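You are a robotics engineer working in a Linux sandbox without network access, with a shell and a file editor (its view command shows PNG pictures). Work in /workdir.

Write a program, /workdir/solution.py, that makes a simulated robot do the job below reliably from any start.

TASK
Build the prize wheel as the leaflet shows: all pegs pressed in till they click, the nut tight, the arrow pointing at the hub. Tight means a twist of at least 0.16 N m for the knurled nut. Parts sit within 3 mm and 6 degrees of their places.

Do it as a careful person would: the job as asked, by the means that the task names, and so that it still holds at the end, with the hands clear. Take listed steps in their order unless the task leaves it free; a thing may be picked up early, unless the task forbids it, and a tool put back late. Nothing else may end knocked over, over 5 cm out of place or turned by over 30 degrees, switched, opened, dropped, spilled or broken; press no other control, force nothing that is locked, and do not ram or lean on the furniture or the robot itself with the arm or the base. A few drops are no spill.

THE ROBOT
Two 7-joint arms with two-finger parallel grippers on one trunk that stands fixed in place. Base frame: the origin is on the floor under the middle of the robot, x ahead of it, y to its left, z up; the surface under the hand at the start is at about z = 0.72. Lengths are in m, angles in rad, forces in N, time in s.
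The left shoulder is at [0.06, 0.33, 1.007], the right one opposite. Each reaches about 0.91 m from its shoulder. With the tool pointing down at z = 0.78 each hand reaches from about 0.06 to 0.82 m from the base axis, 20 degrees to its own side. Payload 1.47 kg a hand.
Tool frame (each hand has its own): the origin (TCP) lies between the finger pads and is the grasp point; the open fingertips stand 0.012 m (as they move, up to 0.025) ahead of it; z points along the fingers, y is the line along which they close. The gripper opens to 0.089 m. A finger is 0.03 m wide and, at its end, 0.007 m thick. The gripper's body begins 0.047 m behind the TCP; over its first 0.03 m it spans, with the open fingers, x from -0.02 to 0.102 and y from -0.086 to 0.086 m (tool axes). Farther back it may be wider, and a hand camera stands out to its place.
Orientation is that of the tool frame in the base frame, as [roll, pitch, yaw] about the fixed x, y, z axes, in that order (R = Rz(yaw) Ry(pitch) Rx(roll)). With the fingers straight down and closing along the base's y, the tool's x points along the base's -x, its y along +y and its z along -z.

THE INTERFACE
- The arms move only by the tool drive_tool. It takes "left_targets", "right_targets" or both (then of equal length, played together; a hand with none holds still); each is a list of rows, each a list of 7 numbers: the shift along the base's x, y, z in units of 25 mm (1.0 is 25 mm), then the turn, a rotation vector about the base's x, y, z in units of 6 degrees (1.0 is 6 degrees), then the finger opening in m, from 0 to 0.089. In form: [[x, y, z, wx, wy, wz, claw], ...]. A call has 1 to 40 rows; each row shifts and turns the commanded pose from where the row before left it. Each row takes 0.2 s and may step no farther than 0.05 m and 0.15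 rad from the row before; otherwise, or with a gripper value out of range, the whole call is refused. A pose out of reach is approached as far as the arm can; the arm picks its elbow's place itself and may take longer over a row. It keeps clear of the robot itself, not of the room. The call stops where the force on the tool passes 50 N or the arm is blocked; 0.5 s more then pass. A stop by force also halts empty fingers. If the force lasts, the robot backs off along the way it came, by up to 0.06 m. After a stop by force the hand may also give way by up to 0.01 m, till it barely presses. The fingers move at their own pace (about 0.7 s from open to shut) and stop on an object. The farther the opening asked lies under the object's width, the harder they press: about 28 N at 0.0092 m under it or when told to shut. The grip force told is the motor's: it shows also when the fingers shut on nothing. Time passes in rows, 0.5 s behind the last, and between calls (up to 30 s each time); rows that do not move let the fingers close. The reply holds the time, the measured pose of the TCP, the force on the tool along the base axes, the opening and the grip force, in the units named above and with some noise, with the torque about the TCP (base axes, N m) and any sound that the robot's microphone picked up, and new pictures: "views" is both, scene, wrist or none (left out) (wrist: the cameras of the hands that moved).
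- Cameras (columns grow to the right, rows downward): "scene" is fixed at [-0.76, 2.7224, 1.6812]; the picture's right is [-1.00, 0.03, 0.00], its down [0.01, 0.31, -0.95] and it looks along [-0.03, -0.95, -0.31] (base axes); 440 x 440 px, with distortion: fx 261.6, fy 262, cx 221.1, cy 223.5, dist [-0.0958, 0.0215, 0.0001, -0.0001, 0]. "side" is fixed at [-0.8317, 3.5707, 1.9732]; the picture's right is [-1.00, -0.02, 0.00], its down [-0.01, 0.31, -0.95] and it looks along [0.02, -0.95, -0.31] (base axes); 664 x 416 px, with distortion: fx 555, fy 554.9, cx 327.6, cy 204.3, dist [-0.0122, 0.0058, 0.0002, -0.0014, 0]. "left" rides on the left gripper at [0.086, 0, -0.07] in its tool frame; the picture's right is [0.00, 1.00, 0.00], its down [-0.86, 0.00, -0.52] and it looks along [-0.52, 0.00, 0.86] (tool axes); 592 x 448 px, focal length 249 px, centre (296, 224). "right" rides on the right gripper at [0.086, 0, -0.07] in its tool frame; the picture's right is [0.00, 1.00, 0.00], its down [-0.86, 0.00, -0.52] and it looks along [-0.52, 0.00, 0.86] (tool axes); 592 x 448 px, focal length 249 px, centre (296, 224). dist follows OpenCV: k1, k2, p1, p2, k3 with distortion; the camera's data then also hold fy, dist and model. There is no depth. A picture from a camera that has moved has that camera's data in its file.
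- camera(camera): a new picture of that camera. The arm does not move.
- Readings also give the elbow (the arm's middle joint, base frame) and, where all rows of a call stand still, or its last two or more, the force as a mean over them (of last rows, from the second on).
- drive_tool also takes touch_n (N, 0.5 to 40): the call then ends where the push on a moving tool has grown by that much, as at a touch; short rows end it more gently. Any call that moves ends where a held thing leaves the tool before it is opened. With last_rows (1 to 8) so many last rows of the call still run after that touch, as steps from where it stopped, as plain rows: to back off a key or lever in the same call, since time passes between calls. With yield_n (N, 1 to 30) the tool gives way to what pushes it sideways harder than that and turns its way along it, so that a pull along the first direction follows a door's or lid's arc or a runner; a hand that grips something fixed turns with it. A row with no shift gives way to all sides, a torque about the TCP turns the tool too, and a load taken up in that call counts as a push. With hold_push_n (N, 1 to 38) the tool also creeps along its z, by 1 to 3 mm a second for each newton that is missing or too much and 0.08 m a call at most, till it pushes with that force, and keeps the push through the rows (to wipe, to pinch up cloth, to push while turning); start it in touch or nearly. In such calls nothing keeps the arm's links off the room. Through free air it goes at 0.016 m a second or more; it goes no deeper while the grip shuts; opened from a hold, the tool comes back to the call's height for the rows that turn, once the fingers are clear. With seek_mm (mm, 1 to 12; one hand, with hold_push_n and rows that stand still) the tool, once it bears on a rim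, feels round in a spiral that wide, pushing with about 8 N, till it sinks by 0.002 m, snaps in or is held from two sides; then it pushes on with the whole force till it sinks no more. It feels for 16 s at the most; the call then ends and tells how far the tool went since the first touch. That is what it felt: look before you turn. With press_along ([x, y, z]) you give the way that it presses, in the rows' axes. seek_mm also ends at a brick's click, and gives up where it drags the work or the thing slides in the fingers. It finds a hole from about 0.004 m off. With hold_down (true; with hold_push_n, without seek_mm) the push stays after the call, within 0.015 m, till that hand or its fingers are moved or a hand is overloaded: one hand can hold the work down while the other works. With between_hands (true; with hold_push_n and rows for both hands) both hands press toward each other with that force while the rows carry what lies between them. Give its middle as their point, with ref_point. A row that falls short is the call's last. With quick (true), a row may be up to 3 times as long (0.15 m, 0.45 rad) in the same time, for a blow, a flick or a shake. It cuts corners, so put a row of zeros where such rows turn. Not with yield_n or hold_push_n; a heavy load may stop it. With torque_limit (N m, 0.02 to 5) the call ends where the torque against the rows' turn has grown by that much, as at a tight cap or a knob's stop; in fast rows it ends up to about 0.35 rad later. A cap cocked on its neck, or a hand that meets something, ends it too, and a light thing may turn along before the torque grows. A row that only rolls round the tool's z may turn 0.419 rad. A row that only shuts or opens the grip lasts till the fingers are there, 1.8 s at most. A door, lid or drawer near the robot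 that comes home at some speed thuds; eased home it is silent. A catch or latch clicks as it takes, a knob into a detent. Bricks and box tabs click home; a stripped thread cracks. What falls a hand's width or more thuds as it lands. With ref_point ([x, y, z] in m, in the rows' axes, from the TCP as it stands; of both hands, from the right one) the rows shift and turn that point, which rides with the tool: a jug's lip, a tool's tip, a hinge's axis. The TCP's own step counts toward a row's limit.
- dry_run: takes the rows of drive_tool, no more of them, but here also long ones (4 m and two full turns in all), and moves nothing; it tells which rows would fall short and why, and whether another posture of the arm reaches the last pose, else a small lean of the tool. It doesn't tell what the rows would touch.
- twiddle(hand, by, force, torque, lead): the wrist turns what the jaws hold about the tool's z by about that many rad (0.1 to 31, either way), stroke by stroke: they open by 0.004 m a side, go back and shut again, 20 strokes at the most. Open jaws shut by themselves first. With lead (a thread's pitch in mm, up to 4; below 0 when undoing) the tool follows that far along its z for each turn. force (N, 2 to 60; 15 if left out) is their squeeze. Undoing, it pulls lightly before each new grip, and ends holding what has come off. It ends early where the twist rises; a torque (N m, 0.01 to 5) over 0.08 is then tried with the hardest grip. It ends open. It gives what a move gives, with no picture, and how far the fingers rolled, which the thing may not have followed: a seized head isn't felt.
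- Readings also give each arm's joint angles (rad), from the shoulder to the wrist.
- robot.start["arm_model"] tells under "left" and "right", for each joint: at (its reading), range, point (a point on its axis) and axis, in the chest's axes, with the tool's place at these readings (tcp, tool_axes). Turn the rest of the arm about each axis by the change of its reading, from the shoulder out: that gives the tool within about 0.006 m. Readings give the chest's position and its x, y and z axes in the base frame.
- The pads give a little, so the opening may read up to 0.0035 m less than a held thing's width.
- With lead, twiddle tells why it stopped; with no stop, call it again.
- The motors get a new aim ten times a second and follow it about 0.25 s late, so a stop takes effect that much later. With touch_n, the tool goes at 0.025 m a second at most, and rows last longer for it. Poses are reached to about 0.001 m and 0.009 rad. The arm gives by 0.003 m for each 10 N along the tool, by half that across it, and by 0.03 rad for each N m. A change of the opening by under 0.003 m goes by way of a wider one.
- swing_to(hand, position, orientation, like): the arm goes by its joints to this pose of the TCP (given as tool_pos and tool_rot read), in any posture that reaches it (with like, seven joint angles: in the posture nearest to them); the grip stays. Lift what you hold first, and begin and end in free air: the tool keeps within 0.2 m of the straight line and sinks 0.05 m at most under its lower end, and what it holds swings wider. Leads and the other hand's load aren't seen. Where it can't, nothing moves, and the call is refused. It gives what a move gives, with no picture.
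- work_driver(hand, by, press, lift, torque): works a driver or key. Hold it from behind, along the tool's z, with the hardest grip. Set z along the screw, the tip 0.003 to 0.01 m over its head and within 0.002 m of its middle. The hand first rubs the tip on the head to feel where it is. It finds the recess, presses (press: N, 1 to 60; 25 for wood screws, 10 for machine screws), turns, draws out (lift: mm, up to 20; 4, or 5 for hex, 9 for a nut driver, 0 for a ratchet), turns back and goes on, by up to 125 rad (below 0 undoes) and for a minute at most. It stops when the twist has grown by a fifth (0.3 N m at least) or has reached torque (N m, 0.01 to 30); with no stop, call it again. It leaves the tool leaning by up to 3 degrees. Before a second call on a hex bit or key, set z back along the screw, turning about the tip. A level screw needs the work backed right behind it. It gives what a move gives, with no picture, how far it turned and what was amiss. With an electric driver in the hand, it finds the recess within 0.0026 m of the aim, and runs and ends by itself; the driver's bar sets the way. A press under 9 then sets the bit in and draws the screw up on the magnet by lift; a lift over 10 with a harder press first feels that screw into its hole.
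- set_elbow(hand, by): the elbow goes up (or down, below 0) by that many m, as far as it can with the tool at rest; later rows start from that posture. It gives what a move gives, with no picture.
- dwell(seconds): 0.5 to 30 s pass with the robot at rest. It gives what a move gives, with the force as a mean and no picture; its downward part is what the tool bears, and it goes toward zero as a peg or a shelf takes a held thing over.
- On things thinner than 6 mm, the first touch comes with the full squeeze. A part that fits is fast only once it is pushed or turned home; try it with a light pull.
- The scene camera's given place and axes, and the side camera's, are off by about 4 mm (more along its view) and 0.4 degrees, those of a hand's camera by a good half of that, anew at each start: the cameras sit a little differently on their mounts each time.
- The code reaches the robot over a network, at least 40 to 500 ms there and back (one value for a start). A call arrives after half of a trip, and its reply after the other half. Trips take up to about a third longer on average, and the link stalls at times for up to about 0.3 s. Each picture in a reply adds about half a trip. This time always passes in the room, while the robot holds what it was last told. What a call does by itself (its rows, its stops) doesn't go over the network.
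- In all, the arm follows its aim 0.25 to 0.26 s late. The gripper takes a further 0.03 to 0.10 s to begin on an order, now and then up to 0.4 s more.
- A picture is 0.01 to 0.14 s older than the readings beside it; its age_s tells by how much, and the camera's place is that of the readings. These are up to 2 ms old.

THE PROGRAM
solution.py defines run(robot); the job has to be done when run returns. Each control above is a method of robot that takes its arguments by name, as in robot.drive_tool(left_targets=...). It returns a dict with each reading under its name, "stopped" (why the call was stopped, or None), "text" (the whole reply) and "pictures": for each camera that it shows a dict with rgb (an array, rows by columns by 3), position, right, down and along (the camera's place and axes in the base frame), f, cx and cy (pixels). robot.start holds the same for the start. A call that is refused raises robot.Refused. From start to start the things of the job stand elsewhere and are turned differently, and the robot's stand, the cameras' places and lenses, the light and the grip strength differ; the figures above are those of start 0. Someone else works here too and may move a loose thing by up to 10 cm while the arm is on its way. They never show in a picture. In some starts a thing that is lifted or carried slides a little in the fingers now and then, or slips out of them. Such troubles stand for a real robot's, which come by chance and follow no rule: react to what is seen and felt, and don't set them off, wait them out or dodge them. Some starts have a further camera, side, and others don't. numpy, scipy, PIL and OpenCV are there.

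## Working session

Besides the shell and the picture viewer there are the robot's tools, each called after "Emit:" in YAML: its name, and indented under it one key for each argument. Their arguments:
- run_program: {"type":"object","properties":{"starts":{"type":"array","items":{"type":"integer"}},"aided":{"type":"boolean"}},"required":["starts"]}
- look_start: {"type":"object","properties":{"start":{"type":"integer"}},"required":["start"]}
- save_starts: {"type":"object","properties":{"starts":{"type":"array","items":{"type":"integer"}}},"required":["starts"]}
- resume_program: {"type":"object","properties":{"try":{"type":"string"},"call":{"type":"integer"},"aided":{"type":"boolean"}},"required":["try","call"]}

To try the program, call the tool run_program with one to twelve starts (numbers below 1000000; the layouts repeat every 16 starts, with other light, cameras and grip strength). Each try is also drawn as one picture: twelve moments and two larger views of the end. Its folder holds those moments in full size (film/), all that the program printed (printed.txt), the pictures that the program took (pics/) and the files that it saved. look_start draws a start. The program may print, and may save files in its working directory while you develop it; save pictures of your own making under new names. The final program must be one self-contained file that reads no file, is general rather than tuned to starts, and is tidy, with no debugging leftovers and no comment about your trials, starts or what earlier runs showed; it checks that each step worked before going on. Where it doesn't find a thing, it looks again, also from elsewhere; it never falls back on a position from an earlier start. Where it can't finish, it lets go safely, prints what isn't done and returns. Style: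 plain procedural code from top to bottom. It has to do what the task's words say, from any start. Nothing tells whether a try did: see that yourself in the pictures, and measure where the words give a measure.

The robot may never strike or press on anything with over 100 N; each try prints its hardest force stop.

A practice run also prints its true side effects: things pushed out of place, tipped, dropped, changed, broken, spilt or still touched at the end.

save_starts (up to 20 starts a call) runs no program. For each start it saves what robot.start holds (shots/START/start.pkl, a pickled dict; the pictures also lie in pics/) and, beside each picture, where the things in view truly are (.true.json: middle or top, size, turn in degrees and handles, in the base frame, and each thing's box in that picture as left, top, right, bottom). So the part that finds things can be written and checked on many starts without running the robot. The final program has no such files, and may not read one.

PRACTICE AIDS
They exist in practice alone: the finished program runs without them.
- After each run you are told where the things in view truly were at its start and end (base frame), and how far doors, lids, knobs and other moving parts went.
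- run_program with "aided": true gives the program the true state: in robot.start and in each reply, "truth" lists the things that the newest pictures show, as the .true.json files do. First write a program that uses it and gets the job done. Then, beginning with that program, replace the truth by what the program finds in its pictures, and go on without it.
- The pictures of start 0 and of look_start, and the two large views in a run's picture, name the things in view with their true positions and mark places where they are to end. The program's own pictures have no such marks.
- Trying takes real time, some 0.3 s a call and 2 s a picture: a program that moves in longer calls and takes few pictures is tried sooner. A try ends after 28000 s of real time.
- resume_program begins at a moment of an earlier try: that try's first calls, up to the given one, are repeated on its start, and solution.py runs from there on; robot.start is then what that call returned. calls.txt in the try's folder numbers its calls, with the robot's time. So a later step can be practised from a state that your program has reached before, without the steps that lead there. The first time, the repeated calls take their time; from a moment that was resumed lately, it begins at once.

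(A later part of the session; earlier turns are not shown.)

```bash
cd /workdir && sed -n 361,700p src/f_job.py; cat dev/tail.py
```

```text
        change, force = difference(tool_pose(hand), goal), reading(hand, "wrist_force") - rest
        note("press", round(-change[2] * 1000, 1), (change[:2] * 1000).round(1), np.degrees(change[3:]).round(1), force.round(1))
        if job["clicked"] or force[2] > push or change[2] > 0.005:
            return job["clicked"] or (force[2] > push and -change[2] < slack)
        aside = 0.00015 * np.sign(force[:2]) * (np.abs(force[:2]) - 0.7).clip(0, 5) + 0.0003 * inward * (force[2] > 2)
        drive(hand, [np.r_[aside + 0.15 * change[:2], -0.002, 0, 0, 0]])
    return False


def ease_off(hand, rest):
    """Takes the load off the arm, so that it doesn't spring when the fingers open."""
    for _ in range(4):
        force = reading(hand, "wrist_force") - rest
        if force[2] < 2.5 and length(force[:2]) < 2.5:
            break
        drive(hand, [np.r_[force[:2] * 0.0002, max(force[2] - 1, 0) / STIFFNESS * 0.8, 0, 0, 0]])


def bring_over(hand, goal, way_in, most_lean):
    """Carries the held part over the goal. Gives the symmetry that it is to be placed in."""
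    turned = plan_placing(hand, goal, most_lean)
    if turned is None:
        raise Setback(f"the {job['held']['kind']} can't be placed as it is held")
    travel(hand, shifted(turned @ inverse(job["grip"]), UP * (way_in + 0.014)), 0.003)
    return inverse(goal) @ turned


def insert(hand, find_seat, way_in, push, slack, most_lean):
    """Puts the held part into the seat that find_seat(view) gives. For a peg it is enough that it stands in its hole."""
    item, seat = job["held"], find_seat(None)
    symmetry, is_peg, depths = bring_over(hand, seat, way_in, most_lean), item["kind"] == "peg", []
    for attempt in range(9):
        for _ in range(3):
            view = look(hand)
            shift, seat = check_grip(view), find_seat(view)
            if shift < 0.004:
                break
            symmetry = bring_over(hand, seat, way_in, most_lean and most_lean + 12)
        goal, job["clicked"] = shifted(seat, side_step(attempt)) @ symmetry @ inverse(job["grip"]), False
        rest = line_up(hand, shifted(goal, UP * (way_in + 0.0018)), 0.0004 if push else 0.0006)
        depths.append(find_mouth(hand, goal, way_in, attempt % 2 and not is_peg))
        inside = depths[-1] > min(0.003, min(depths) + 0.0017)
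        home = inside and (press_home(hand, goal, push, slack, rest) if push else slide_down(hand, goal, slack, rest))
        if inside:
            ease_off(hand, rest)
        if inside and is_peg and not job["clicked"]:
            check_grip(look(hand))
            home = difference(seat, item["pose"])[2] < way_in - 0.0035
        if home:
            item["pose"] = seat @ symmetry
            return
        rise = way_in + 0.014 - height_over(hand, goal)
        if not inside:
            drive(hand, [np.r_[UP * (rise + 0.003), 0, 0, 0]])
        elif lower(hand, -rise, 0.004, 8):
            let_go(hand, item)
            lose(item)
            break
    raise Setback(f"the {item['kind']} won't go home")


def set_down(hand, goal):
    """Lowers the held part to the goal until it touches, and lets go."""
    symmetry = bring_over(hand, goal, 0, None)
    check_grip(look(hand))
    rest = line_up(hand, shifted(goal @ symmetry @ inverse(job["grip"]), UP * 0.003), 0.002)
    lower(hand, 0.007, 0.001, 2)
    ease_off(hand, rest)
    let_go(hand, job["held"])


def put_away(hand):
    """Sets the held part down as it is, on a free spot with room round it."""
    item = job["held"]
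    step_to(hand, shifted(tool_pose(hand), 0.02 * UP), 0.01)
    maps, now = obstacle_maps(item), tool_pose(hand)
    over_foot = now[2, 3] - carry(item["pose"], item["shape"]["corners"])[:, 2].min()
    for room in (0.03, 0.018, 0.004):
        goals = np.array([frame(spot + UP * (over_foot + 0.012) + about("z", angle) @ (now[:3, 3] - middle_of(item)) * (1, 1, 0),
                                about("z", angle) @ now[:3, :3])
                          for spot in free_spots(maps, item["shape"]["radius"] + room) for angle in range(0, 360, 30)])
        costs = strain(hand, goals) + crowding(goals, job["width"], maps) + turning(hand, goals) if len(goals) else [NO_WAY]
        if min(costs) < NO_WAY:
            travel(hand, goals[np.argmin(costs)])
            break
    lower(hand, 0.15, 0.002)
    let_go(hand, item)
    lose(item)


# ---------------------------------------------------------------- the job

def screw_nut(hand):
    """Runs the nut down in long, lightly gripped strokes, then tightens it to a measured twist."""
    nut, width, job["held"] = job["held"], job["width"], None
    tight, reach = shifted(seat_of("nut"), -NUT_TRAVEL * UP), fingertip(width) - 0.004
    place = carry(tool_pose(hand) @ job["grip"], np.zeros(3)) + reach * UP
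    heading = np.radians(130) + bearing(hand, frame(place))
    for stroke in range(14):
        set_gap(hand, width + 0.009)
        poses = poses_between(hand, tool_pose(hand), frame(place, turn(UP * heading) @ FINGERS_DOWN), 0.01, 0.41)
        drive(hand, [difference(a, b) for a, b in zip(poses, poses[1:])], quick=True)
        true_up(hand, poses[-1], 0.0012)
        set_gap(hand, width - 0.005)
        if reading(hand, "finger_gap") < width - 0.0035:
            let_go(hand, nut)
            lose(nut)
            raise Setback("the nut isn't on the axle")
        sink = np.clip(place[2] - reach - tight[2, 3], 0, NUT_PITCH * 11 * 0.41 / (2 * np.pi))
        place = place - sink * UP
        stopped = drive(hand, [np.r_[-UP * sink / 11, -UP * 0.41]] * 11, quick=True, torque_limit=0.1)
        note("stroke", stroke, stopped)
        if stopped:
            break
    for _ in range(4):
        reply = ask("twiddle", hand=hand, by=6, lead=NUT_PITCH * 1000, torque=NUT_TORQUE)
        note("twiddle", reply["stopped"])
        if reply["stopped"]:
            break
    let_go(hand, nut)
    nut["pose"] = tight
    if "rose to the torque" not in (reply["stopped"] or ""):
        lose(nut)
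        raise Setback("the nut didn't come tight")


def wheel_error():
    return difference(fitted("wheel")[0]["pose"], seat_of("wheel"))[5]


def set_wheel():
    """Turns the wheel by its nearest peg to stand as the leaflet shows it."""
    peg, hub = min(fitted("peg"), key=lambda item: middle_of(item)[0]), fitted("wheel")[0]["pose"][:3, 3]
    move, spin = plan_move(peg, peg["pose"]), np.clip(wheel_error(), -0.5, 0.5)
    if move is None:
        raise Setback("no way to turn the wheel")
    hand = move["hand"]
    pick(peg, move)
    start, job["held"] = tool_pose(hand), None
    poses = [nudged(start, np.r_[0, 0, 0, UP * angle], hub) for angle in np.linspace(0, spin, int(abs(spin) / 0.04) + 2)]
    drive(hand, [difference(a, b) for a, b in zip(poses, poses[1:])], touch_n=6)
    spin = difference(start, tool_pose(hand))[5]
    note("turned wheel", np.degrees(spin).round(1))
    for item in fitted("wheel", "peg"):
        item["pose"] = nudged(item["pose"], np.r_[0, 0, 0, UP * spin], hub)
    let_go(hand, peg)


def sits(item, views):
    """Whether these views show the part in its seat."""
    seen, others = dict(item), [other for other in everything() if other is not item]
    fit([seen], [(0.0005, 0.0005, 0.003, 0.02, 0.02, 0.1)], views, (8, 5, 3, 2), others)
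    score, change = likeness(seen, views, others), difference(item["pose"], seen["pose"])
    note("fitted", item["kind"], round(score, 2), (change[:3] * 1000).round(1), np.degrees(change[3:]).round(1))
    angles, play = change[3:] if item["kind"] in ("post", "arrow") else change[3:5], 0.002 if item["kind"] == "peg" else 0.003
    return score > 0.3 and length(change[:2]) < 0.003 and abs(change[2]) < play and length(angles) < np.radians(5.5)


def check_fitted(items, views):
    """Makes sure that these parts sit in their seats, by these views or else by new ones from all round."""
    if views:
        follow_base(views)
        items = [item for item in items if not sits(item, views)]
    if items:
        x, y, _ = carry(inverse(job["board"]["pose"]), np.mean([middle_of(item) for item in items], 0))
        views = view_zone(None, min(x, 0.0), y)
        follow_base(views)
        amiss = [item for item in items if not sits(item, views)]
        for item in amiss:
            lose(item)
        if amiss:
            raise Setback(f"the {amiss[0]['kind']} isn't in its seat")


def next_step():
    """The kind of part that the leaflet asks for next, or None when all are fitted."""
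    for kind in ("bush", "wheel", "nut", "peg", "post", "arrow"):
        if len(fitted(kind)) < PART_COUNT[kind]:
            return kind
    return None


def height_in_seat(item, hole):
    """How far the part is from home if it stands in this seat already, else None."""
    change = difference(seat_of(item["kind"], hole), item["pose"])
    angles = change[3:] if item["kind"] == "arrow" else np.radians([tilt(item["pose"])])
    inside = length(change[:2]) < 0.003 and change[2] < FITS[item["kind"]][0] - 0.002 and length(angles) < np.radians(8)
    return change[2] if inside else None


def choose(kind):
    """The loose part to take next, the hole if it is a peg, and its height if it stands in its seat already."""
    loose, holes = [item for item in parts_of(kind) if not item["fitted"]], empty_holes() if kind == "peg" else [None]
    if not loose:
        raise Setback(f"no {kind} is to be seen")
    for item, hole in [(item, hole) for item in loose for hole in holes]:
        if height_in_seat(item, hole) is not None:
            return item, hole, height_in_seat(item, hole)
    if kind != "peg":
        return loose[0], None, None
    return *pair_peg_and_hole(holes, next(group for group in LEAFLET_HOLES if set(group) & set(holes))), None


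def push_peg(peg, seat):
    """Presses a peg that stands in its hole home with the shut fingertips."""
    tools = frame(seat[:3, 3] + UP * (SHAPES["peg"]["corners"][:, 2].max() + fingertip(0))) @ ROUND @ frame(rotation=FINGERS_DOWN)
    costs = crowding(tools, 0.0, obstacle_maps(peg)) + [strain(hand, tools) + turning(hand, tools) + (hand != job["hand"]) for hand in HANDS]
    if costs.min() >= NO_WAY:
        raise Setback("no way to press the peg")
    side, index = np.unravel_index(costs.argmin(), costs.shape)
    hand, goal = HANDS[side], tools[index]
    job["gap"][hand] = 0.0
    travel(hand, shifted(goal, 0.02 * UP), 0.0015)
    drive(hand, [np.zeros(6)] * 3)
    rest, job["clicked"] = reading(hand, "wrist_force"), False
    lower(hand, 0.022, 0.002)
    press_home(hand, goal, FITS["peg"][1], 0, rest)
    ease_off(hand, rest)
    step_to(hand, shifted(goal, 0.02 * UP))
    set_gap(hand, 0.04)


def bring_to_seat(item, hole):
    """Takes the part to its seat and keeps hold of it there, or else sets it down where it is better to get at. Tells which."""
    kind = item["kind"]
    move = plan_move(item, seat_of(kind, hole)) or plan_pinch(item)
    if move is None:
        lose(item)
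        raise Setback(f"no way to grasp the {kind}")
    hand = move["hand"]
    pick(item, move)
    if move["goal"] is None:
        put_away(hand)
        job["unsure"] = True
    elif move["depth"] is None:
        insert(hand, lambda view: sight_seat(kind, hole, view) if view else seat_of(kind, hole), *FITS[kind], MOST_LEAN[kind] + 2)
        return True
    elif move["depth"]:
        insert(hand, lambda view: move["goal"], *HOLDER_FIT, None)
        let_go(hand, item)
    else:
        set_down(hand, move["goal"])
    item["pose"] = move.get("after", item["pose"])
    return False


def advance(kind):
    """One move of one part: into its seat, or to a resting place on the way there."""
    item, hole, height = choose(kind)
    job.update(room=FINGER_ROOMS[0], clicked=False)
    if height is None or (height > 0.002 and kind not in ("peg", "nut")):
        if not bring_to_seat(item, hole):
            return
    elif kind == "nut":
        move = plan_move(item, item["pose"])
        if move is None:
            raise Setback("no way to grasp the nut")
        pick(item, move)
    if kind == "nut":
        screw_nut(job["hand"])
    elif job["held"]:
        let_go(job["hand"], item)
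    if kind == "peg":
        item["pose"] = seat_of(kind, hole)
        if not job["clicked"]:
            push_peg(item, item["pose"])
    item.update(fitted=True, hole=hole)
    if kind != "peg" or not job["clicked"]:
        check_fitted([item], [look(job["hand"])])
    job["troubles"][kind] = 0
    print(f"{kind} fitted")


def build():
    """Fits one part after the other and looks the finished wheel over. After a setback it takes stock anew."""
    locate_board()
    first_survey()
    for _ in range(70):
        kind = next_step()
        if job["troubles"].get(kind, 0) > 7:
            return
        try:
            if job["unsure"]:
                if job["held"]:
                    put_away(job["hand"])
                survey_again()
                job["unsure"] = False
            if kind is None:
                check_fitted(fitted("nut", "peg", "post", "arrow"), [])
                if abs(wheel_error()) < np.radians(3.5):
                    return
                set_wheel()
                job["troubles"][kind] = job["troubles"].get(kind, 0) + 1
            else:
                advance(kind)
        except (Setback, job["robot"].Refused) as setback:
            print(f"Setback: {setback}")
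            job["troubles"][kind], job["unsure"] = job["troubles"].get(kind, 0) + 1, True


def stand_clear():
    """Sets down what is held, where it is if there is no better place, and takes the hand away."""
    hand = job["hand"]
    try:
        if job["held"]:
            put_away(hand)
    except (Setback, job["robot"].Refused):
        if job["held"]:
            lower(hand, 0.15, 0.004)
            let_go(hand, job["held"])
    if hand:
        park(hand)


def run(robot):
    job.clear()
    job.update(robot=robot, reply=robot.start, mount={hand: np.zeros(6) for hand in HANDS}, lens={}, brown={}, parts=[],
               held=None, hand=None, gap={hand: WIDE_OPEN for hand in HANDS}, troubles={}, unsure=False, clicked=False,
               just_surveyed=False, room=FINGER_ROOMS[0], lost_at=None, dice=np.random.default_rng(0))
    for stage in (build, stand_clear):
        try:
            stage()
        except (Setback, robot.Refused) as setback:
            print(f"Setback: {setback}")
    left = [f"{count - len(fitted(kind))} {kind}" for kind, count in PART_COUNT.items() if len(fitted(kind)) < count]
    print("Not fitted: " + ", ".join(left) if left else "The prize wheel is built.")


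# ================================================================ debug tail
import pickle as _pickle, traceback as _tb, time as _time, base64 as _b64, zlib as _zlib
_D = dict(n=0, pics=0, log=None)
_KIND = {'arrow pointer': 'arrow', 'brass bush': 'bush', 'knurled nut': 'nut', 'numbered wheel': 'wheel', 'pointer post': 'post', 'wheel peg': 'peg'}
np.set_printoptions(precision=4, suppress=True, linewidth=250)


def note(*words):
    if _D["log"]:
        print(*words, file=_D["log"], flush=True)


_print = print


def print(*a, **k):
    _print(*a, **k)
    if "file" not in k:
        note("PRINT", *a)
        _D["setbacks"] = _D.get("setbacks", 0) + (": " in str(a[0]))


class _Tap:
    def __init__(self, robot):
        self.robot, self.start, self.Refused = robot, robot.start, robot.Refused
        self.rec = open("record.pkl", "wb")
        self.keep("start", {}, robot.start)

    def keep(self, name, args, reply):
        slim = dict(reply) if isinstance(reply, dict) else reply
        if isinstance(reply, dict):
            slim["pictures"] = {k: dict(p, rgb=cv2.imencode(".png", np.asarray(p["rgb"]))[1]) for k, p in (reply.get("pictures") or {}).items()}
        _pickle.dump((name, args, slim), self.rec)
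        self.rec.flush()

    def __getattr__(self, name):
        def call(**args):
            try:
                r = getattr(self.robot, name)(**args)
            except self.Refused as e:
                note("REFUSED", name, e)
                self.keep(name, args, str(e))
                raise
            _D["n"] += 1
            self.keep(name, args, r)
            h = args.get("hand") or args.get("camera") or ("left" if "left_targets" in args else "right")
            extra = {k: v for k, v in r.items() if k not in ("text", "pictures", "truth", "time_s") and not k.startswith(("left_", "right_", "chest", "left joints", "right joints")) and v}
            opts = {k: v for k, v in args.items() if not k.endswith("targets") and k not in ("views", "hand", "camera", "like", "position", "orientation")}
            note(f"  #{_D['n']} camera {h[0]} pic {_D['pics']}") if name == "camera" else note(f"  #{_D['n']} {r['time_s']:.1f} {name[:5]} {h[0]} {len(args.get(h + '_targets', []))}", opts or "", np.array(r[h + "_tool_pos"]),
                 np.degrees(r[h + "_tool_rot"]).round(1), "F", r[h + "_wrist_force"], "g", r[h + "_finger_gap"], r[h + "_finger_force"], extra or "")
            _D["pics"] += name == "camera"
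            if name == "camera" and r.get("truth") and "board" in job:
                out = []
                for t in r["truth"]:
                    k = _KIND.get(t["name"])
                    mine = [i for i in job["parts"] if i["kind"] == k]
                    if mine:
                        mid = lambda i: carry(tool_pose(h) @ job["grip"], i["shape"]["middle"]) if i is job["held"] else middle_of(i)
                        i = min(mine, key=lambda i: length(mid(i) - t["centre"]))
                        d = (mid(i) - t["centre"]) * 1000
                        if i is job["held"] or length(d) > 2.2:
                            out.append(f"{'HELD ' if i is job['held'] else ''}{k} {np.array(t['centre'])} T{t['tilt']} y{t['yaw']} err{d.round(1)}")
                if out:
                    note("      truth:", "; ".join(out))
            return r
        return call


def _state():
    s = {k: v for k, v in job.items() if k not in ("robot", "reply")}
    items = everything()
    shapes = [i.pop("shape") for i in items]
    data = _pickle.dumps(s)
    for i, sh in zip(items, shapes):
        i["shape"] = sh
    return data


_advance = advance
MAX_SETBACKS, MAX_TIME = 9, 1400


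class _Stop(Exception):
    pass


def advance(kind):
    if _D.get("setbacks", 0) > MAX_SETBACKS or job["reply"]["time_s"] > MAX_TIME:
        raise _Stop()
    note("=====", kind, "call", _D["n"], "cpu", round(_time.process_time()))
    open(f"state{_D['n']}.pkl", "wb").write(_state())
    return _advance(kind)


_run = run


def run(robot):
    _D["log"] = open("log.txt", "w")
    if RESUME:
        def _restore():
            job.update(_pickle.loads(_zlib.decompress(_b64.b64decode(RESUME[1]))))
            for i in everything():
                i["shape"] = SHAPES[i["kind"]]
        _D["n"] = RESUME[0]
        globals().update(locate_board=_restore, first_survey=lambda: None)
    try:
        _run(_Tap(robot))
    except _Stop:
        print("debug stop")
    except Exception:
        note(_tb.format_exc())
        print(_tb.format_exc()[-400:])
```

```bash
cd /workdir/runs && for d in 015_*; do echo -n "$d: "; grep -h 'plunge\|=====\|PRINT Set' $d/log.txt | awk '/=====/{printf " %s:",$2} /plunge/{printf " %s",$3} /PRINT/{printf " SETBACK"}'; echo; done; grep -n 'PRINT Set' 015_start22/log.txt 015_start16/log.txt
```

```text
015_start14:  bush: 4.5 wheel: 6.1 nut: 5.3 peg: 4.2 peg: 3.5 peg: 3.6 peg: 4.2 peg: 3.5 peg: 3.8 peg: 2.0 4.5 peg: 3.7 post: 2.3 2.3 arrow: arrow: 5.6
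015_start15:  bush: 5.8 wheel: 6.6 nut: 5.8 peg: 4.5 peg: 4.3 peg: 2.4 3.7 peg: 3.9 peg: 4.8 peg: 4.3 peg: 4.3 peg: 1.8 2.0 1.6 3.9 post: 6.3 arrow: 6.0
015_start16:  bush: 5.6 wheel: 6.0 nut: 5.8 peg: 3.7 peg: 3.9 peg: 3.6 peg: 3.4 peg: 1.8 2.4 1.9 2.9 4.7 peg: 4.4 peg: 3.5 peg: peg: peg: SETBACK peg: 4.1 post: 1.9 1.8 arrow: 6.8
015_start17:  bush: 6.2 wheel: 5.7 nut: 5.9 peg: 2.8 0.5 2.9 peg: 3.7 peg: 1.7 4.2 peg: 3.6 peg: 4.1 peg: 1.9 4.5 peg: 1.7 3.3 peg: 3.8 post: 6.9 arrow: 5.9
015_start19:  bush: SETBACK bush: 6.0 wheel: 6.1 nut: 5.3 peg: 4.0 peg: 4.3 peg: 4.3 peg: 3.3 peg: 4.4 peg: 4.3 peg: 3.3 peg: 4.1 post: 6.0 arrow: 7.1
015_start20:  bush: 5.8 wheel: 5.6 nut: 5.7 peg: 4.1 peg: 4.0 peg: 4.0 peg: 3.5 peg: 3.8 peg: 4.1 peg: 2.1 3.8 peg: 6.9 peg: 4.3 post: 2.2 2.0 arrow: arrow: 5.3
015_start22:  bush: SETBACK bush: 5.2 wheel: 4.6 nut: 5.9 peg: 4.0 peg: 4.4 peg: 3.9 peg: 4.0 peg: 4.1 peg: 4.1 peg: 2.1 1.6 1.8 2.0 1.8 1.9 1.8 1.9 1.8 SETBACK peg: 4.5 peg: 3.9 post: 5.2 arrow: 6.0
015_start23:  bush: 6.2 wheel: SETBACK wheel: 5.9 nut: 5.3 peg: 3.6 peg: 2.0 1.2 3.6 peg: 3.5 peg: 4.0 peg: 4.4 peg: 3.8 peg: 4.0 peg: 4.0 post: 1.8 2.2 arrow: arrow: 6.5
015_start25:  bush: 5.8 wheel: 5.3 nut: 5.7 peg: 4.3 peg: 3.9 peg: 4.0 peg: SETBACK peg: 2.1 1.7 3.4 peg: 2.4 3.8 peg: 3.6 peg: 4.8 peg: peg: peg: 6.1 peg: 4.3 post: 2.2 2.4 arrow: 6.4
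015_start27:  bush: 6.9 wheel: 6.1 nut: 5.4 peg: SETBACK peg: 3.7 peg: 3.4 peg: 0.3 0.5 0.8 3.6 peg: 3.3 peg: 0.8 3.8 peg: 3.6 peg: 4.0 peg: 3.9 post: 6.7 arrow: arrow: 6.6
015_start5:  bush: 6.7 wheel: 5.5 nut: 5.9 peg: 3.4 peg: 1.8 2.9 1.7 1.6 3.7 peg: 1.7 3.5 peg: 3.9 peg: 4.0 peg: 3.7 peg: 3.6 peg: 5.2 peg: 4.2 post: 1.6 2.3 arrow: arrow: 6.1
015_start8:  bush: SETBACK bush: 6.4 wheel: 5.6 nut: 5.5 peg: 2.2 4.0 peg: 3.3 peg: 1.3 3.3 peg: 4.4 peg: 4.1 peg: 2.5 4.6 peg: 1.9 2.0 4.1 peg: 2.0 1.8 2.0 2.4 4.1 post: 2.5 2.5 arrow: arrow: 4.9
015_start22/log.txt:71:PRINT Setback: the bush can't be placed as it is held
015_start22/log.txt:798:PRINT Setback: the peg won't go home
015_start16/log.txt:792:PRINT Setback: the peg can't be placed as it is held
```

```bash
cd /workdir/runs && sed -n 52,75p 015_start22/log.txt | grep -v '^seed' | cut -c1-220; echo ......; grep -n '=====' 015_start22/log.txt | tail -6; awk 'NR>600 && NR<800' 015_start22/log.txt | grep 'plunge\|in hand\|^seat\|^wheel\|truth\|plan\|=====' | cut -c1-200 | tail -62
```

```text
rig [(array([ 0.61  , -0.0603,  0.732 ]), np.float64(0.62)), (array([ 0.6099, -0.0604,  0.732 ]), np.float64(0.6))] {'right': array([-2.5, -1.5, -0. ,  0.2,  2.9, -3.1]), 'left': array([ 1.9,  0.2, -1.7, -4.2, -0.8, -0.7
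stock [] [('wheel', [0.55, 0.175, 0.748], 0), ('post', [0.4898, -0.3404, 0.769], 0), ('arrow', [0.6104, -0.3923, 0.739], 0), ('bush', [0.6762, 0.0878, 0.738], 0), ('nut', [0.5458, -0.3377, 0.739], 0), ('peg', [0.5147, -0
===== bush call 21 cpu 38
plan bush left cost 0.76 to seat 0 lean 0 pitch 0
  #22 66.1 drive l 7 {'quick': True} [0.6768 0.0852 0.7918] [ 179.9    0.1 -120. ] F [-0.1, -0.2, 0.0] g 0.0391 0.0 
  #23 camera l pic 8
hover bush 0.71 [-0.14  0.04 -0.  ]
  #24 67.2 drive l 1  [0.6757 0.0889 0.7767] [-180.     0.1 -120. ] F [-0.3, -0.5, 0.9] g 0.0391 0.1 
  #25 68.8 drive l 5 {'touch_n': 4} [0.6772 0.0906 0.7615] [ 179.9    0.1 -120. ] F [0.5, -0.2, 0.1] g 0.0391 0.0 
  #26 69.7 drive l 1  [0.6761 0.0879 0.7577] [ 180.    -0.4 -120.5] F [0.1, 0.3, -0.6] g 0.0391 0.1 
  #27 70.7 drive l 1  [0.6751 0.0879 0.7575] [ 180.    -0.5 -120.5] F [0.0, 0.6, 0.3] g 0.026 28.1 
gripped bush 0.026 28.1 [-0.6 -0.8 18.2]
PRINT Setback: the bush can't be placed as it is held
  #28 72.0 drive l 3  [0.6755 0.0877 0.7775] [ 179.9   -0.5 -120.5] F [-0.3, 0.2, -0.4] g 0.026 28.1 
  #29 73.4 drive l 2  [0.6555 0.0897 0.7693] [ 179.9   -0.5 -120.5] F [-0.1, 1.3, -1.0] g 0.026 28.3 
  #30 75.7 drive l 40 {'touch_n': 2.5} [0.6561 0.0879 0.7573] [ 180.    -0.5 -120.5] F [0.5, -0.6, -1.0] g 0.026 28.2 {'stopped': "stopped in row 8 (left hand): the force on the tool changed by as much as was asked; the 
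  #31 76.7 drive l 1  [0.6561 0.0879 0.7573] [ 180.    -0.5 -120.5] F [-0.3, 0.8, 0.9] g 0.0399 0.0 
......
523:===== peg call 279 cpu 57
571:===== peg call 304 cpu 58
821:===== peg call 419 cpu 65
864:===== peg call 442 cpu 66
919:===== post call 471 cpu 68
977:===== arrow call 500 cpu 69
plunge depth 2.1 [-0.5 -0.2]
      truth: peg [ 0.49  -0.053  0.784] T0 y-130.0 err[-0.4 -2.1 -0.4]; peg [ 0.624 -0.012  0.784] T1 y2.0 err[-1.9  3.5 -0.4]; peg [ 0.614 -0.119  0.784] T1 y17.0 err[ 2.3  3.2 -0.4]; HELD peg [0.568
in hand peg 0.71 [-0.14 -0.01  0.  ] [ 0.  -0.2 -0. ]
in hand peg 0.76 [-0.49 -0.03 -0.16] [ 0.  -1.6 -0. ]
wheel 0.6 327 [ 0.5656 -0.0597  0.764 ] -96.9
seat [0.5747 0.0157 0.765 ] [ 0.1  -0.25 -0.4 ]
plunge depth 1.6 [-2.  -0.3]
      truth: peg [ 0.49  -0.053  0.784] T0 y-130.0 err[ 0.2  2.4 -0.4]; HELD peg [0.575 0.015 0.804] T0 y-123.0 err[-0.4  0.   0.2]; peg [ 0.517 -0.002  0.784] T1 y-6.0 err[ 1.7  2.1 -0.4]; peg [ 0.55
in hand peg 0.74 [-0.11  0.02  0.01] [-0.  -0.2 -0. ]
in hand peg 0.77 [-0.37 -0.   -0.13] [-0.  -1.3 -0. ]
wheel 0.58 332 [ 0.5658 -0.0596  0.764 ] -96.2
seat [0.5741 0.016  0.765 ] [ 0.02 -0.21 -0.26]
plunge depth 1.8 [-1.1 -0.2]
      truth: peg [ 0.492 -0.041  0.784] T0 y-139.0 err[ -1.7 -10.3  -0.4]; peg [ 0.631 -0.022  0.784] T1 y-7.0 err[-5.9 10.  -0.4]; peg [ 0.604 -0.125  0.784] T1 y9.0 err[ 9.4  6.2 -0.4]; HELD peg [0.
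in hand peg 0.76 [-0.08 -0.03  0.01] [ 0.  -0.1 -0. ]
in hand peg 0.77 [-0.24 -0.07 -0.09] [ 0.1 -0.9 -0. ]
wheel 0.59 326 [ 0.5658 -0.0592  0.764 ] -105.7
seat [0.5864 0.0139 0.765 ] [ 0.   -0.23 -0.39]
plunge depth 2.0 [-0.2 -0.4]
      truth: peg [ 0.492 -0.041  0.784] T0 y-139.0 err[ 0.7  2.3 -0.4]; HELD peg [0.586 0.014 0.807] T0 y-131.0 err[ 0.2 -0.5 -0.2]; peg [0.527 0.005 0.784] T1 y-15.0 err[ 1.7  2.  -0.4]
in hand peg 0.82 [-0.05  0.01  0.02] [ 0.  -0.1 -0. ]
in hand peg 0.81 [-0.14 -0.   -0.08] [ 0.  -0.7 -0. ]
wheel 0.57 326 [ 0.5655 -0.0599  0.764 ] -105.5
seat [0.5858 0.0134 0.765 ] [-0.23 -0.25 -0.36]
plunge depth 1.8 [-1.  -0.1]
      truth: peg [ 0.493 -0.037  0.784] T0 y-142.0 err[-0.7 -2.5 -0.4]; peg [ 0.633 -0.026  0.784] T1 y-11.0 err[-1.3  3.5 -0.4]; peg [ 0.6   -0.128  0.784] T1 y5.0 err[ 2.9  2.  -0.4]; HELD peg [0.58
in hand peg 0.71 [-0.01  0.03  0.01] [-0.  -0.1 -0. ]
in hand peg 0.72 [-0.07  0.02 -0.07] [ 0.  -0.5 -0. ]
wheel 0.59 326 [ 0.5657 -0.0597  0.764 ] -108.5
seat [0.5899 0.0123 0.765 ] [ 0.22 -0.21 -0.2 ]
plunge depth 1.9 [-0.4 -0.3]
      truth: HELD peg [0.591 0.012 0.806] T1 y-134.0 err[ 0.1 -0.8  0.4]
in hand peg 0.77 [-0.05 -0.01  0.01] [ 0.  -0.1 -0. ]
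in hand peg 0.77 [-0.13 -0.03 -0.05] [ 0.  -0.6 -0. ]
wheel 0.57 327 [ 0.5658 -0.0598  0.764 ] -109.1
seat [0.5907 0.012  0.765 ] [ 0.18 -0.25 -0.33]
plunge depth 1.8 [ 0.2 -1.1]
      truth: peg [ 0.49  -0.057  0.784] T0 y-127.0 err[ 4.  22.  -0.4]; peg [ 0.621 -0.009  0.784] T1 y5.0 err[ 13.2 -17.6  -0.4]; peg [ 0.617 -0.116  0.784] T1 y21.0 err[-18.  -12.2  -0.4]; HELD peg 
in hand peg 0.71 [-0.18 -0.06 -0.02] [-0.  -0.2  0. ]
in hand peg 0.77 [-0.58 -0.06 -0.2 ] [ 0.  -1.8  0. ]
wheel 0.58 332 [ 0.5659 -0.0593  0.764 ] -93.2
seat [0.5702 0.0166 0.765 ] [ 0.07 -0.23 -0.31]
plunge depth 1.9 [-0.9 -0.3]
      truth: peg [ 0.49  -0.051  0.784] T0 y-132.0 err[ 0.  -4.  -0.4]; peg [ 0.625 -0.014  0.784] T1 y0.0 err[-2.4  5.3 -0.4]; peg [ 0.612 -0.12   0.784] T1 y16.0 err[ 4.5  4.  -0.4]; HELD peg [0.571
in hand peg 0.67 [-0.04  0.04  0.04] [ 0.  -0.1 -0. ]
in hand peg 0.74 [-0.43 -0.03 -0.12] [ 0.1 -1.6 -0. ]
wheel 0.59 322 [ 0.5659 -0.0595  0.764 ] -98.4
seat [0.5769 0.0157 0.765 ] [-0.01 -0.23 -0.28]
plunge depth 1.8 [-0.6  0.1]
```

```bash
cd /workdir/runs && awk 'NR>690 && NR<830' 015_start16/log.txt | grep -v '^seed\|^miss\|^press' | cut -c1-190 | tail -90
```

```text
      truth: peg [0.581 0.163 0.784] T1 y-19.0 err[ 3.  -0.1 -0.4]; peg [0.629 0.13  0.784] T1 y-147.0 err[ 2.  -1.3 -0.4]; peg [ 0.706 -0.069  0.738] T90 y-88.0 err[-100.2   93.2   45.6]
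  #357 534.8 drive l 8 {'quick': True} [ 0.5732 -0.0909  0.9398] [ 180.     5.1 -164.3] F [-0.4, 0.1, -0.7] g 0.0888 0.1 
  #358 camera l pic 39
      truth: peg [0.581 0.163 0.784] T1 y-19.0 err[ 3.  -0.1 -0.4]; peg [0.629 0.13  0.784] T1 y-147.0 err[ 2.  -1.3 -0.4]; peg [ 0.706 -0.069  0.738] T90 y-88.0 err[-100.2   93.2   45.6]
wheel 0.56 1323 [0.5649 0.0897 0.764 ] -102.4
base 0.45 480 [0.6099 0.0898 0.732 ] 0.1
in seat peg []
stock [] [('post', [0.4892, -0.1901, 0.769], 0), ('arrow', [0.6719, -0.3059, 0.7377], 15), ('peg', [0.7054, -0.0689, 0.7396], 91)]
===== peg call 358 cpu 97
pinch peg right 0.99 0.012 0.006 lean 1
  #359 543.9 drive l 13 {'quick': True} [0.4796 0.5592 0.9496] [-180.    -0.1   20.1] F [0.0, -0.1, 0.1] g 0.0886 0.0 
  #360 547.1 drive r 12 {'quick': True} [ 0.6994 -0.0688  0.7962] [179.9   0.6   2.4] F [0.1, -0.1, -0.3] g 0.0234 0.0 
  #361 camera r pic 40
hover peg 0.81 [ 0.72 -0.06 -0.01]
  #362 548.3 drive r 1  [ 0.7009 -0.0694  0.779 ] [-180.     0.3    2.4] F [0.1, 1.1, 1.1] g 0.0234 0.2 
  #363 550.0 drive r 5 {'touch_n': 4} [ 0.6993 -0.0701  0.759 ] [180.    0.4   1.9] F [0.3, -0.3, 0.0] g 0.0234 0.1 
  #364 551.1 drive r 1  [ 0.6988 -0.0701  0.7592] [180.    0.4   1.9] F [-0.3, -0.2, 0.0] g 0.0132 28.0 
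gripped peg 0.0132 28.0 [ 1.1 -0.9 19.1]
  #365 552.3 drive r 3  [ 0.6988 -0.0701  0.7794] [180.    0.4   1.9] F [0.0, 0.8, -0.3] g 0.0132 27.9 
  #366 556.2 drive r 14  [ 0.5577 -0.1896  0.7697] [180.    0.4   1.9] F [0.1, 0.8, -0.4] g 0.0132 27.7 
  #367 558.3 drive r 40 {'touch_n': 2.5} [ 0.5583 -0.1899  0.7585] [180.    0.4   1.9] F [0.0, -0.1, -0.7] g 0.0132 27.7 {'stopped': "stopped in row 7 (right hand): the force on the tool cha
  #368 559.4 drive r 1  [ 0.5582 -0.19    0.7585] [180.    0.4   1.9] F [-0.3, -0.1, -0.8] g 0.0256 0.1 
  #369 560.9 drive r 4  [ 0.5573 -0.189   0.8005] [180.    0.3   1.9] F [0.0, 1.1, 0.6] g 0.0256 0.1 
  #370 564.2 drive r 12 {'quick': True} [ 0.5336 -0.2617  0.9387] [-179.9    5.1 -114.3] F [-1.2, 0.0, -0.2] g 0.0887 0.1 
  #371 camera r pic 41
      truth: peg [ 0.565 -0.19   0.738] T90 y-88.0 err[-16.4 205.5  45.6]
  #372 566.9 drive r 8 {'quick': True} [ 0.587  -0.2001  0.9372] [179.9 -20.2 -29.4] F [-0.2, -0.2, 0.4] g 0.0887 0.0 
  #373 camera r pic 42
      truth: peg [ 0.565 -0.19   0.738] T90 y-88.0 err[-16.4 205.5  45.6]
  #374 569.6 drive r 8 {'quick': True} [ 0.5761 -0.17    0.9366] [-179.9  -20.    60.6] F [0.1, -0.5, 0.4] g 0.0887 0.1 
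  #375 camera r pic 43
      truth: peg [ 0.565 -0.19   0.738] T90 y-88.0 err[-16.4 205.5  45.6]
  #376 572.3 drive r 8 {'quick': True} [ 0.5012 -0.1464  0.9399] [-180.     5.3  145.4] F [0.6, -0.2, -0.7] g 0.0887 0.0 
  #377 camera r pic 44
      truth: peg [ 0.565 -0.19   0.738] T90 y-88.0 err[-16.4 205.5  45.6]
wheel 0.6 836 [0.5648 0.0896 0.764 ] -102.6
base 0.43 331 [0.6098 0.09   0.732 ] 0.4
in seat peg []
stock [] [('post', [0.4896, -0.1902, 0.769], 0), ('arrow', [0.6729, -0.3075, 0.735], 14), ('peg', [0.5655, -0.1896, 0.7387], 93)]
===== peg call 377 cpu 103
plan peg right cost 10.71 to [ 0.64  -0.12   0.732] 0 lean 33 pitch 60
  #378 581.2 drive r 16 {'quick': True} [ 0.5777 -0.1886  0.7958] [179.8  32.9   1.2] F [-0.4, 0.4, 0.5] g 0.0245 0.1 
  #379 camera r pic 45
hover peg 0.71 [ 0.09  0.09 -0.  ]
  #380 582.5 drive r 1  [ 0.5767 -0.1888  0.7783] [179.8  32.8   1.8] F [-0.3, 0.2, 0.3] g 0.0245 0.0 
  #381 583.9 drive r 4 {'touch_n': 4} [ 0.5774 -0.1893  0.7629] [-179.6   32.9    1.6] F [0.1, -0.1, -0.3] g 0.0245 0.1 
  #382 585.2 drive r 1  [ 0.5772 -0.1893  0.762 ] [-179.6   32.9    1.6] F [-0.2, 0.1, -0.3] g 0.0125 27.8 
gripped peg 0.0125 27.8 [-0.9  0.  19.6]
  #383 592.4 drive r 31  [ 0.6451 -0.1435  0.7835] [-179.9  -59.6  105.2] F [0.1, -0.2, -0.5] g 0.0125 27.9 
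  #384 camera r pic 46
      truth: HELD peg [ 0.639 -0.121  0.773] T3 y-19.0 err[-0.1  0.5 -0.1]
in hand peg 0.44 [-0.26 -0.   -0.11] [-0.  0.  0.]
in hand peg 0.7 [-1.13  0.03 -5.84] [ 0.  -6.5 -0. ]
PRINT Setback: the peg can't be placed as it is held
  #385 594.1 drive r 3  [ 0.6458 -0.1428  0.804 ] [-179.9  -59.7  105.3] F [1.2, -0.5, 0.6] g 0.0125 27.8 
  #386 597.5 drive r 11  [ 0.5701 -0.2094  0.7707] [-179.9  -59.7  105.2] F [0.2, -0.3, -0.5] g 0.0125 28.4 
  #387 599.6 drive r 40 {'touch_n': 2.5} [ 0.5702 -0.2092  0.7613] [-179.9  -59.7  105.2] F [0.1, -0.1, 1.4] g 0.0125 28.0 {'stopped': "stopped in row 7 (right hand): the force on the tool c
  #388 600.6 drive r 1  [ 0.5702 -0.2092  0.7613] [-179.9  -59.7  105.2] F [0.6, 0.2, 0.5] g 0.0247 0.0 
  #389 602.5 drive r 6  [ 0.5704 -0.2097  0.8255] [-179.9  -59.6  105.2] F [1.0, -0.4, 0.2] g 0.0247 0.0 
  #390 605.4 drive r 10 {'quick': True} [ 0.5009 -0.146   0.9409] [-180.     5.   145.6] F [0.8, 0.8, -0.3] g 0.0889 0.1 
  #391 camera r pic 47
      truth: peg [ 0.564 -0.186  0.75 ] T0 y-19.0 err[-15.8 201.5  33.6]
  #392 608.1 drive r 8 {'quick': True} [ 0.5763 -0.1684  0.9353] [-179.9  -20.    60.3] F [1.4, 1.3, -0.3] g 0.0889 0.2 
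  #393 camera r pic 48
      truth: peg [ 0.564 -0.186  0.75 ] T0 y-19.0 err[-15.8 201.5  33.6]
  #394 610.9 drive r 8 {'quick': True} [ 0.5843 -0.2013  0.9377] [180.  -20.1 -29.3] F [-0.1, 0.1, -0.4] g 0.0889 0.1 
  #395 camera r pic 49
      truth: peg [ 0.564 -0.186  0.75 ] T0 y-19.0 err[-15.8 201.5  33.6]
  #396 613.6 drive r 8 {'quick': True} [ 0.5329 -0.2606  0.9389] [ 179.8    5.1 -114.3] F [0.3, -0.2, 0.2] g 0.0889 0.1 
  #397 camera r pic 50
      truth: peg [ 0.564 -0.186  0.75 ] T0 y-19.0 err[-15.8 201.5  33.6]
wheel 0.63 859 [0.5651 0.0898 0.764 ] -102.6
base 0.47 332 [0.6101 0.0901 0.732 ] 0.3
in seat peg []
stock [] [('post', [0.4895, -0.1901, 0.769], 0), ('arrow', [0.6724, -0.3072, 0.736], 14), ('peg', [0.5636, -0.1859, 0.7506], 0)]
===== peg call 397 cpu 110
plan peg right cost 0.19 to seat 0 lean 0 pitch 0
  #398 618.6 drive r 10 {'quick': True} [ 0.563  -0.1849  0.8191] [-179.8   -0.1  -12.4] F [-0.2, -0.5, -0.5] g 0.0243 0.1 
  #399 camera r pic 51
hover peg 0.86 [0.2  0.19 0.  ]
  #400 619.9 drive r 1  [ 0.5641 -0.1853  0.8018] [-179.8   -0.1  -12.4] F [0.2, 0.4, -0.1] g 0.0243 0.0 
  #401 622.1 drive r 8 {'touch_n': 4} [ 0.5643 -0.1862  0.7714] [179.7  -0.2 -12.4] F [-0.8, 0.8, 0.6] g 0.0243 0.1 
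  #402 623.4 drive r 1  [ 0.5644 -0.1862  0.7713] [179.7   0.3 -12.5] F [0.0, 0.4, -0.4] g 0.0127 27.8 
gripped peg 0.0127 27.8 [-0.6 -0.5 20.3]
  #403 627.7 drive r 17  [0.492  0.1067 0.8269] [179.7   0.1 -12.4] F [-0.2, 0.4, 0.0] g 0.0127 27.9 
  #404 camera r pic 52
      truth: HELD peg [0.491 0.107 0.806] T0 y-19.0 err[ 0.4 -0.3  0.2]
in hand peg 0.73 [-0.13  0.05 -0.09] [ 0.  0. -0.]
in hand peg 0.73 [-0.07  0.04 -0.36] [ 0.  -0.3  0. ]
wheel 0.56 404 [0.5659 0.089  0.764 ] -103.2
```

```bash
cd /workdir/runs && sed -n 571,660p 015_start22/log.txt | grep -v '^seed\|^base' | cut -c1-175
```

```text
===== peg call 304 cpu 58
plan peg right cost 0.35 to seat 0 lean 4 pitch 4
  #305 438.3 drive r 7 {'quick': True} [ 0.5129 -0.2853  0.8159] [-179.9    4.    68. ] F [0.1, -0.2, -0.7] g 0.0246 0.0 
  #306 439.1 drive r 1  [ 0.517  -0.2834  0.8198] [-179.9    4.    68. ] F [-0.4, 0.9, -0.2] g 0.0246 0.1 
  #307 camera r pic 34
      truth: peg [ 0.621 -0.008  0.784] T1 y5.0 err[ 1.4 -1.7 -0.4]; peg [ 0.617 -0.115  0.784] T1 y21.0 err[-1.  -2.  -0.4]; peg [ 0.641 -0.062  0.784] T1 y89.0 err[ 0.4 -2.7
hover peg 0.82 [ 0.29  0.41 -0.  ]
  #308 440.3 drive r 1  [ 0.5155 -0.2815  0.8006] [-180.     4.    67.6] F [0.3, -0.1, 0.2] g 0.0246 0.0 
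  #309 442.3 drive r 7 {'touch_n': 4} [ 0.5159 -0.2848  0.7733] [180.    4.1  68. ] F [-0.2, -0.4, -1.1] g 0.0246 0.1 
  #310 443.1 drive r 1  [ 0.5154 -0.2832  0.7723] [-180.     4.    67.5] F [0.1, 0.1, 0.3] g 0.0246 0.0 
  #311 444.1 drive r 1  [ 0.5154 -0.2833  0.7722] [-180.     4.    67.5] F [-0.2, -0.2, -0.4] g 0.0126 27.6 
gripped peg 0.0126 27.6 [ 0.2  0.3 20.2]
  #312 448.4 drive r 17  [0.5735 0.0206 0.8282] [179.7   3.9  71.2] F [0.2, 0.7, 0.5] g 0.0126 28.1 
  #313 449.2 drive r 1  [0.57   0.0161 0.8294] [-179.8    3.8   71.3] F [1.0, -0.2, 1.1] g 0.0126 27.6 
  #314 camera r pic 35
      truth: peg [ 0.621 -0.008  0.784] T1 y5.0 err[ 1.4 -1.7 -0.4]; peg [ 0.617 -0.115  0.784] T1 y21.0 err[-1.  -2.  -0.4]; HELD peg [0.57  0.014 0.807] T0 y-119.0 err[-0.5 
in hand peg 0.73 [-0.23  0.09 -0.06] [-0.  -0.1  0. ]
in hand peg 0.76 [-0.47  0.08 -0.34] [-0.  -1.5  0. ]
wheel 0.6 334 [ 0.5655 -0.0593  0.764 ] -93.1
seat [0.5696 0.0166 0.765 ] [-0.12 -0.22 -0.26]
  #315 450.4 drive r 1  [0.5699 0.0166 0.818 ] [-179.7    4.3   71.8] F [0.1, 0.7, 0.5] g 0.0126 27.8 
miss [ 0.36  1.67 -2.35] [ 0.3 -0.4 -0.2]
  #316 451.4 drive r 1  [0.5699 0.0173 0.8152] [-179.8    3.8   71.8] F [0.1, -1.3, -0.1] g 0.0126 27.9 
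miss [0.18 0.65 0.47] [-0.1 -0.1 -0.2]
  #317 452.2 drive r 1  [0.5701 0.0171 0.8152] [-179.8    3.8   71.8] F [-0.4, 1.1, -0.5] g 0.0126 27.6 
miss [-0.02  0.85  0.47] [-0.1 -0.1 -0.2]
  #318 453.1 drive r 1  [0.5694 0.0185 0.8149] [179.7   3.9  71.2] F [-0.7, -0.7, 0.6] g 0.0126 28.5 
miss [ 0.37 -0.36  0.76] [0.1 0.3 0.3]
  #319 454.1 drive r 1  [0.5698 0.0173 0.8163] [179.7   3.9  71.8] F [1.1, -0.7, -0.1] g 0.0126 28.2 
miss [-0.04  0.84 -0.64] [ 0.1  0.3 -0.2]
  #320 454.9 drive r 1  [0.569  0.0177 0.8161] [179.8   4.4  71.7] F [-0.5, 0.2, -0.4] g 0.0126 28.4 
miss [ 0.95  0.76 -0.45] [ 0.6  0.1 -0.1]
  #321 455.7 drive r 1  [0.5705 0.0184 0.8161] [-179.7    4.3   71.3] F [-0.1, 0.3, 0.8] g 0.0126 28.3 
miss [-0.22 -0.14 -0.45] [ 0.3 -0.4  0.3]
  #322 456.9 drive r 3  [0.5703 0.0183 0.8159] [-179.7    4.3   71.3] F [0.3, 0.5, 0.3] g 0.0126 28.2 
  #323 457.8 drive r 1  [0.5705 0.0182 0.8118] [-179.9    4.2   71.2] F [-0.3, -0.5, 6.0] g 0.0126 28.1 
plunge depth 2.1 [-0.5 -0.2]
  #324 458.6 drive r 1  [0.5688 0.0186 0.8269] [-179.7    4.4   71.3] F [0.6, -0.7, -0.7] g 0.0126 28.3 
  #325 camera r pic 36
      truth: peg [ 0.49  -0.053  0.784] T0 y-130.0 err[-0.4 -2.1 -0.4]; peg [ 0.624 -0.012  0.784] T1 y2.0 err[-1.9  3.5 -0.4]; peg [ 0.614 -0.119  0.784] T1 y17.0 err[ 2.3  3
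in hand peg 0.71 [-0.14 -0.01  0.  ] [ 0.  -0.2 -0. ]
in hand peg 0.76 [-0.49 -0.03 -0.16] [ 0.  -1.6 -0. ]
wheel 0.6 327 [ 0.5656 -0.0597  0.764 ] -96.9
seat [0.5747 0.0157 0.765 ] [ 0.1  -0.25 -0.4 ]
  #326 459.8 drive r 1  [0.5762 0.0177 0.8187] [179.7   3.8  67.9] F [-0.6, 0.3, 0.1] g 0.0126 27.4 
miss [-1.   -0.47 -3.18] [ 0.2  0.2 -0.1]
  #327 460.6 drive r 1  [0.5752 0.0176 0.8153] [-179.8    3.8   67.9] F [-0.4, -0.6, 0.0] g 0.0126 27.7 
miss [ 0.3  -0.49  0.22] [ 0.  -0.2 -0.1]
  #328 461.5 drive r 1  [0.5754 0.0176 0.8155] [-179.8    3.8   67.9] F [-0.7, -0.1, -0.3] g 0.0126 28.1 
miss [ 0.1  -0.49  0.02] [ 0.  -0.2 -0.1]
  #329 462.3 drive r 1  [0.5751 0.0168 0.8156] [-179.8    3.8   67.9] F [0.1, -0.1, -0.2] g 0.0126 28.5 
miss [ 0.4   0.31 -0.08] [ 0.  -0.2 -0.1]
  #330 463.1 drive r 1  [0.5757 0.0165 0.8152] [179.7   3.8  67.9] F [-0.3, -0.5, 0.2] g 0.0126 27.6 
miss [-0.54  0.75  0.32] [ 0.2  0.3 -0.1]
  #331 463.9 drive r 1  [0.5757 0.0165 0.8153] [179.7   3.8  67.9] F [-0.4, -0.8, -0.3] g 0.0126 28.1 
miss [-0.54  0.75  0.22] [ 0.2  0.3 -0.1]
  #332 464.8 drive r 1  [0.5747 0.0173 0.8158] [-179.5    3.2   67.9] F [0.5, -0.1, 0.2] g 0.0126 27.5 
miss [ 0.83 -0.63 -0.27] [-0.6 -0.2 -0. ]
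  #333 465.6 drive r 1  [0.5758 0.0169 0.8156] [179.9   3.8  67.9] F [0.9, -0.4, 0.1] g 0.0126 27.8 
miss [-0.49  0.29 -0.08] [ 0.1  0.1 -0.1]
  #334 466.4 drive r 1  [0.5748 0.0175 0.8144] [-180.     3.7   67.9] F [0.9, 0.2, 0.9] g 0.0126 27.9 
miss [ 0.52 -0.4   1.12] [-0.   0.1 -0.1]
  #335 467.2 drive r 1  [0.5758 0.0167 0.8154] [-180.     3.7   67.9] F [-0.3, -0.6, 0.4] g 0.0126 28.0 
miss [-0.48  0.4   0.12] [-0.   0.1 -0.1]
  #336 468.0 drive r 1  [0.5756 0.0168 0.8158] [180.    3.2  67.4] F [-1.3, 0.1, -1.0] g 0.0126 27.9 
miss [-0.39  0.   -0.27] [-0.4  0.3  0.4]
  #337 469.2 drive r 3  [0.5756 0.0171 0.8163] [180.    3.2  67.4] F [-0.4, -0.7, 0.5] g 0.0126 28.2 
  #338 470.1 drive r 1  [0.5774 0.0174 0.8121] [179.7   3.2  67.3] F [-0.1, -1.8, 6.5] g 0.0126 28.0 
plunge depth 1.6 [-2.  -0.3]
  #339 470.9 drive r 1  [0.5751 0.0165 0.8257] [180.    3.2  67.4] F [-0.2, -0.6, -0.1] g 0.0126 28.0 
  #340 camera r pic 37
      truth: peg [ 0.49  -0.053  0.784] T0 y-130.0 err[ 0.2  2.4 -0.4]; HELD peg [0.575 0.015 0.804] T0 y-123.0 err[-0.4  0.   0.2]; peg [ 0.517 -0.002  0.784] T1 y-6.0 err[ 1
in hand peg 0.74 [-0.11  0.02  0.01] [-0.  -0.2 -0. ]
in hand peg 0.77 [-0.37 -0.   -0.13] [-0.  -1.3 -0. ]
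wheel 0.58 332 [ 0.5658 -0.0596  0.764 ] -96.2
seat [0.5741 0.016  0.765 ] [ 0.02 -0.21 -0.26]
  #341 472.1 drive r 1  [0.5752 0.0178 0.8203] [-179.9    3.8   68.8] F [-0.9, 0.3, 0.6] g 0.0126 27.9 
miss [-0.41 -0.86 -4.64] [ 0.2 -0.1 -0.4]
  #342 472.9 drive r 1  [0.5752 0.0178 0.8157] [-179.9    3.8   68.3] F [-0.1, 0.3, -0.6] g 0.0126 28.0 
miss [-0.39 -0.86 -0.04] [ 0.2 -0.1  0.1]
  #343 473.8 drive r 1  [0.5747 0.0166 0.8159] [-179.9    3.7   68.3] F [0.6, -0.6, -0.3] g 0.0126 27.5 
miss [ 0.08  0.26 -0.23] [ 0.1 -0.1  0.1]
  #344 475.0 drive r 3  [0.5747 0.0168 0.8159] [-179.9    3.7   68.3] F [0.1, -0.5, 0.5] g 0.0126 28.0 
  #345 475.8 drive r 1  [0.5758 0.017  0.8121] [179.9   3.6  68.3] F [-0.4, -0.5, 4.6] g 0.0126 27.8 
plunge depth 1.8 [-1.1 -0.2]
  #346 476.7 drive r 1  [0.5744 0.0164 0.8256] [-179.9    3.8   68.4] F [-0.5, 0.4, -1.0] g 0.0126 28.6 
  #347 camera r pic 38
```

```bash
cd /workdir/runs && for d in 015_*; do echo -n "$d: "; awk '/PRINT arrow fitted/{f=1} f' $d/log.txt | grep '^wheel\|turned' | awk '{printf " %s=%s", $1, $NF}'; echo; done
```

```text
015_start14:  wheel=-93.0
015_start15:  wheel=-98.9 turned=8.9 wheel=-90.7
015_start16:  wheel=-101.7 turned=11.9 wheel=-89.3
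015_start17:  wheel=-85.4 turned=-5.2 wheel=-89.7
015_start19:  wheel=-91.8
015_start20:  wheel=-89.0
015_start22:  wheel=-98.4 turned=8.5 wheel=-89.8
015_start23:  wheel=-100.4 turned=10.3 wheel=-90.2
015_start25:  wheel=-85.3 turned=-4.5 wheel=-90.8
015_start27:  wheel=-85.3 turned=-4.9 wheel=-90.0
015_start5:  wheel=-90.0
015_start8:  wheel=-71.3 turned=-18.5 wheel=-89.5
```

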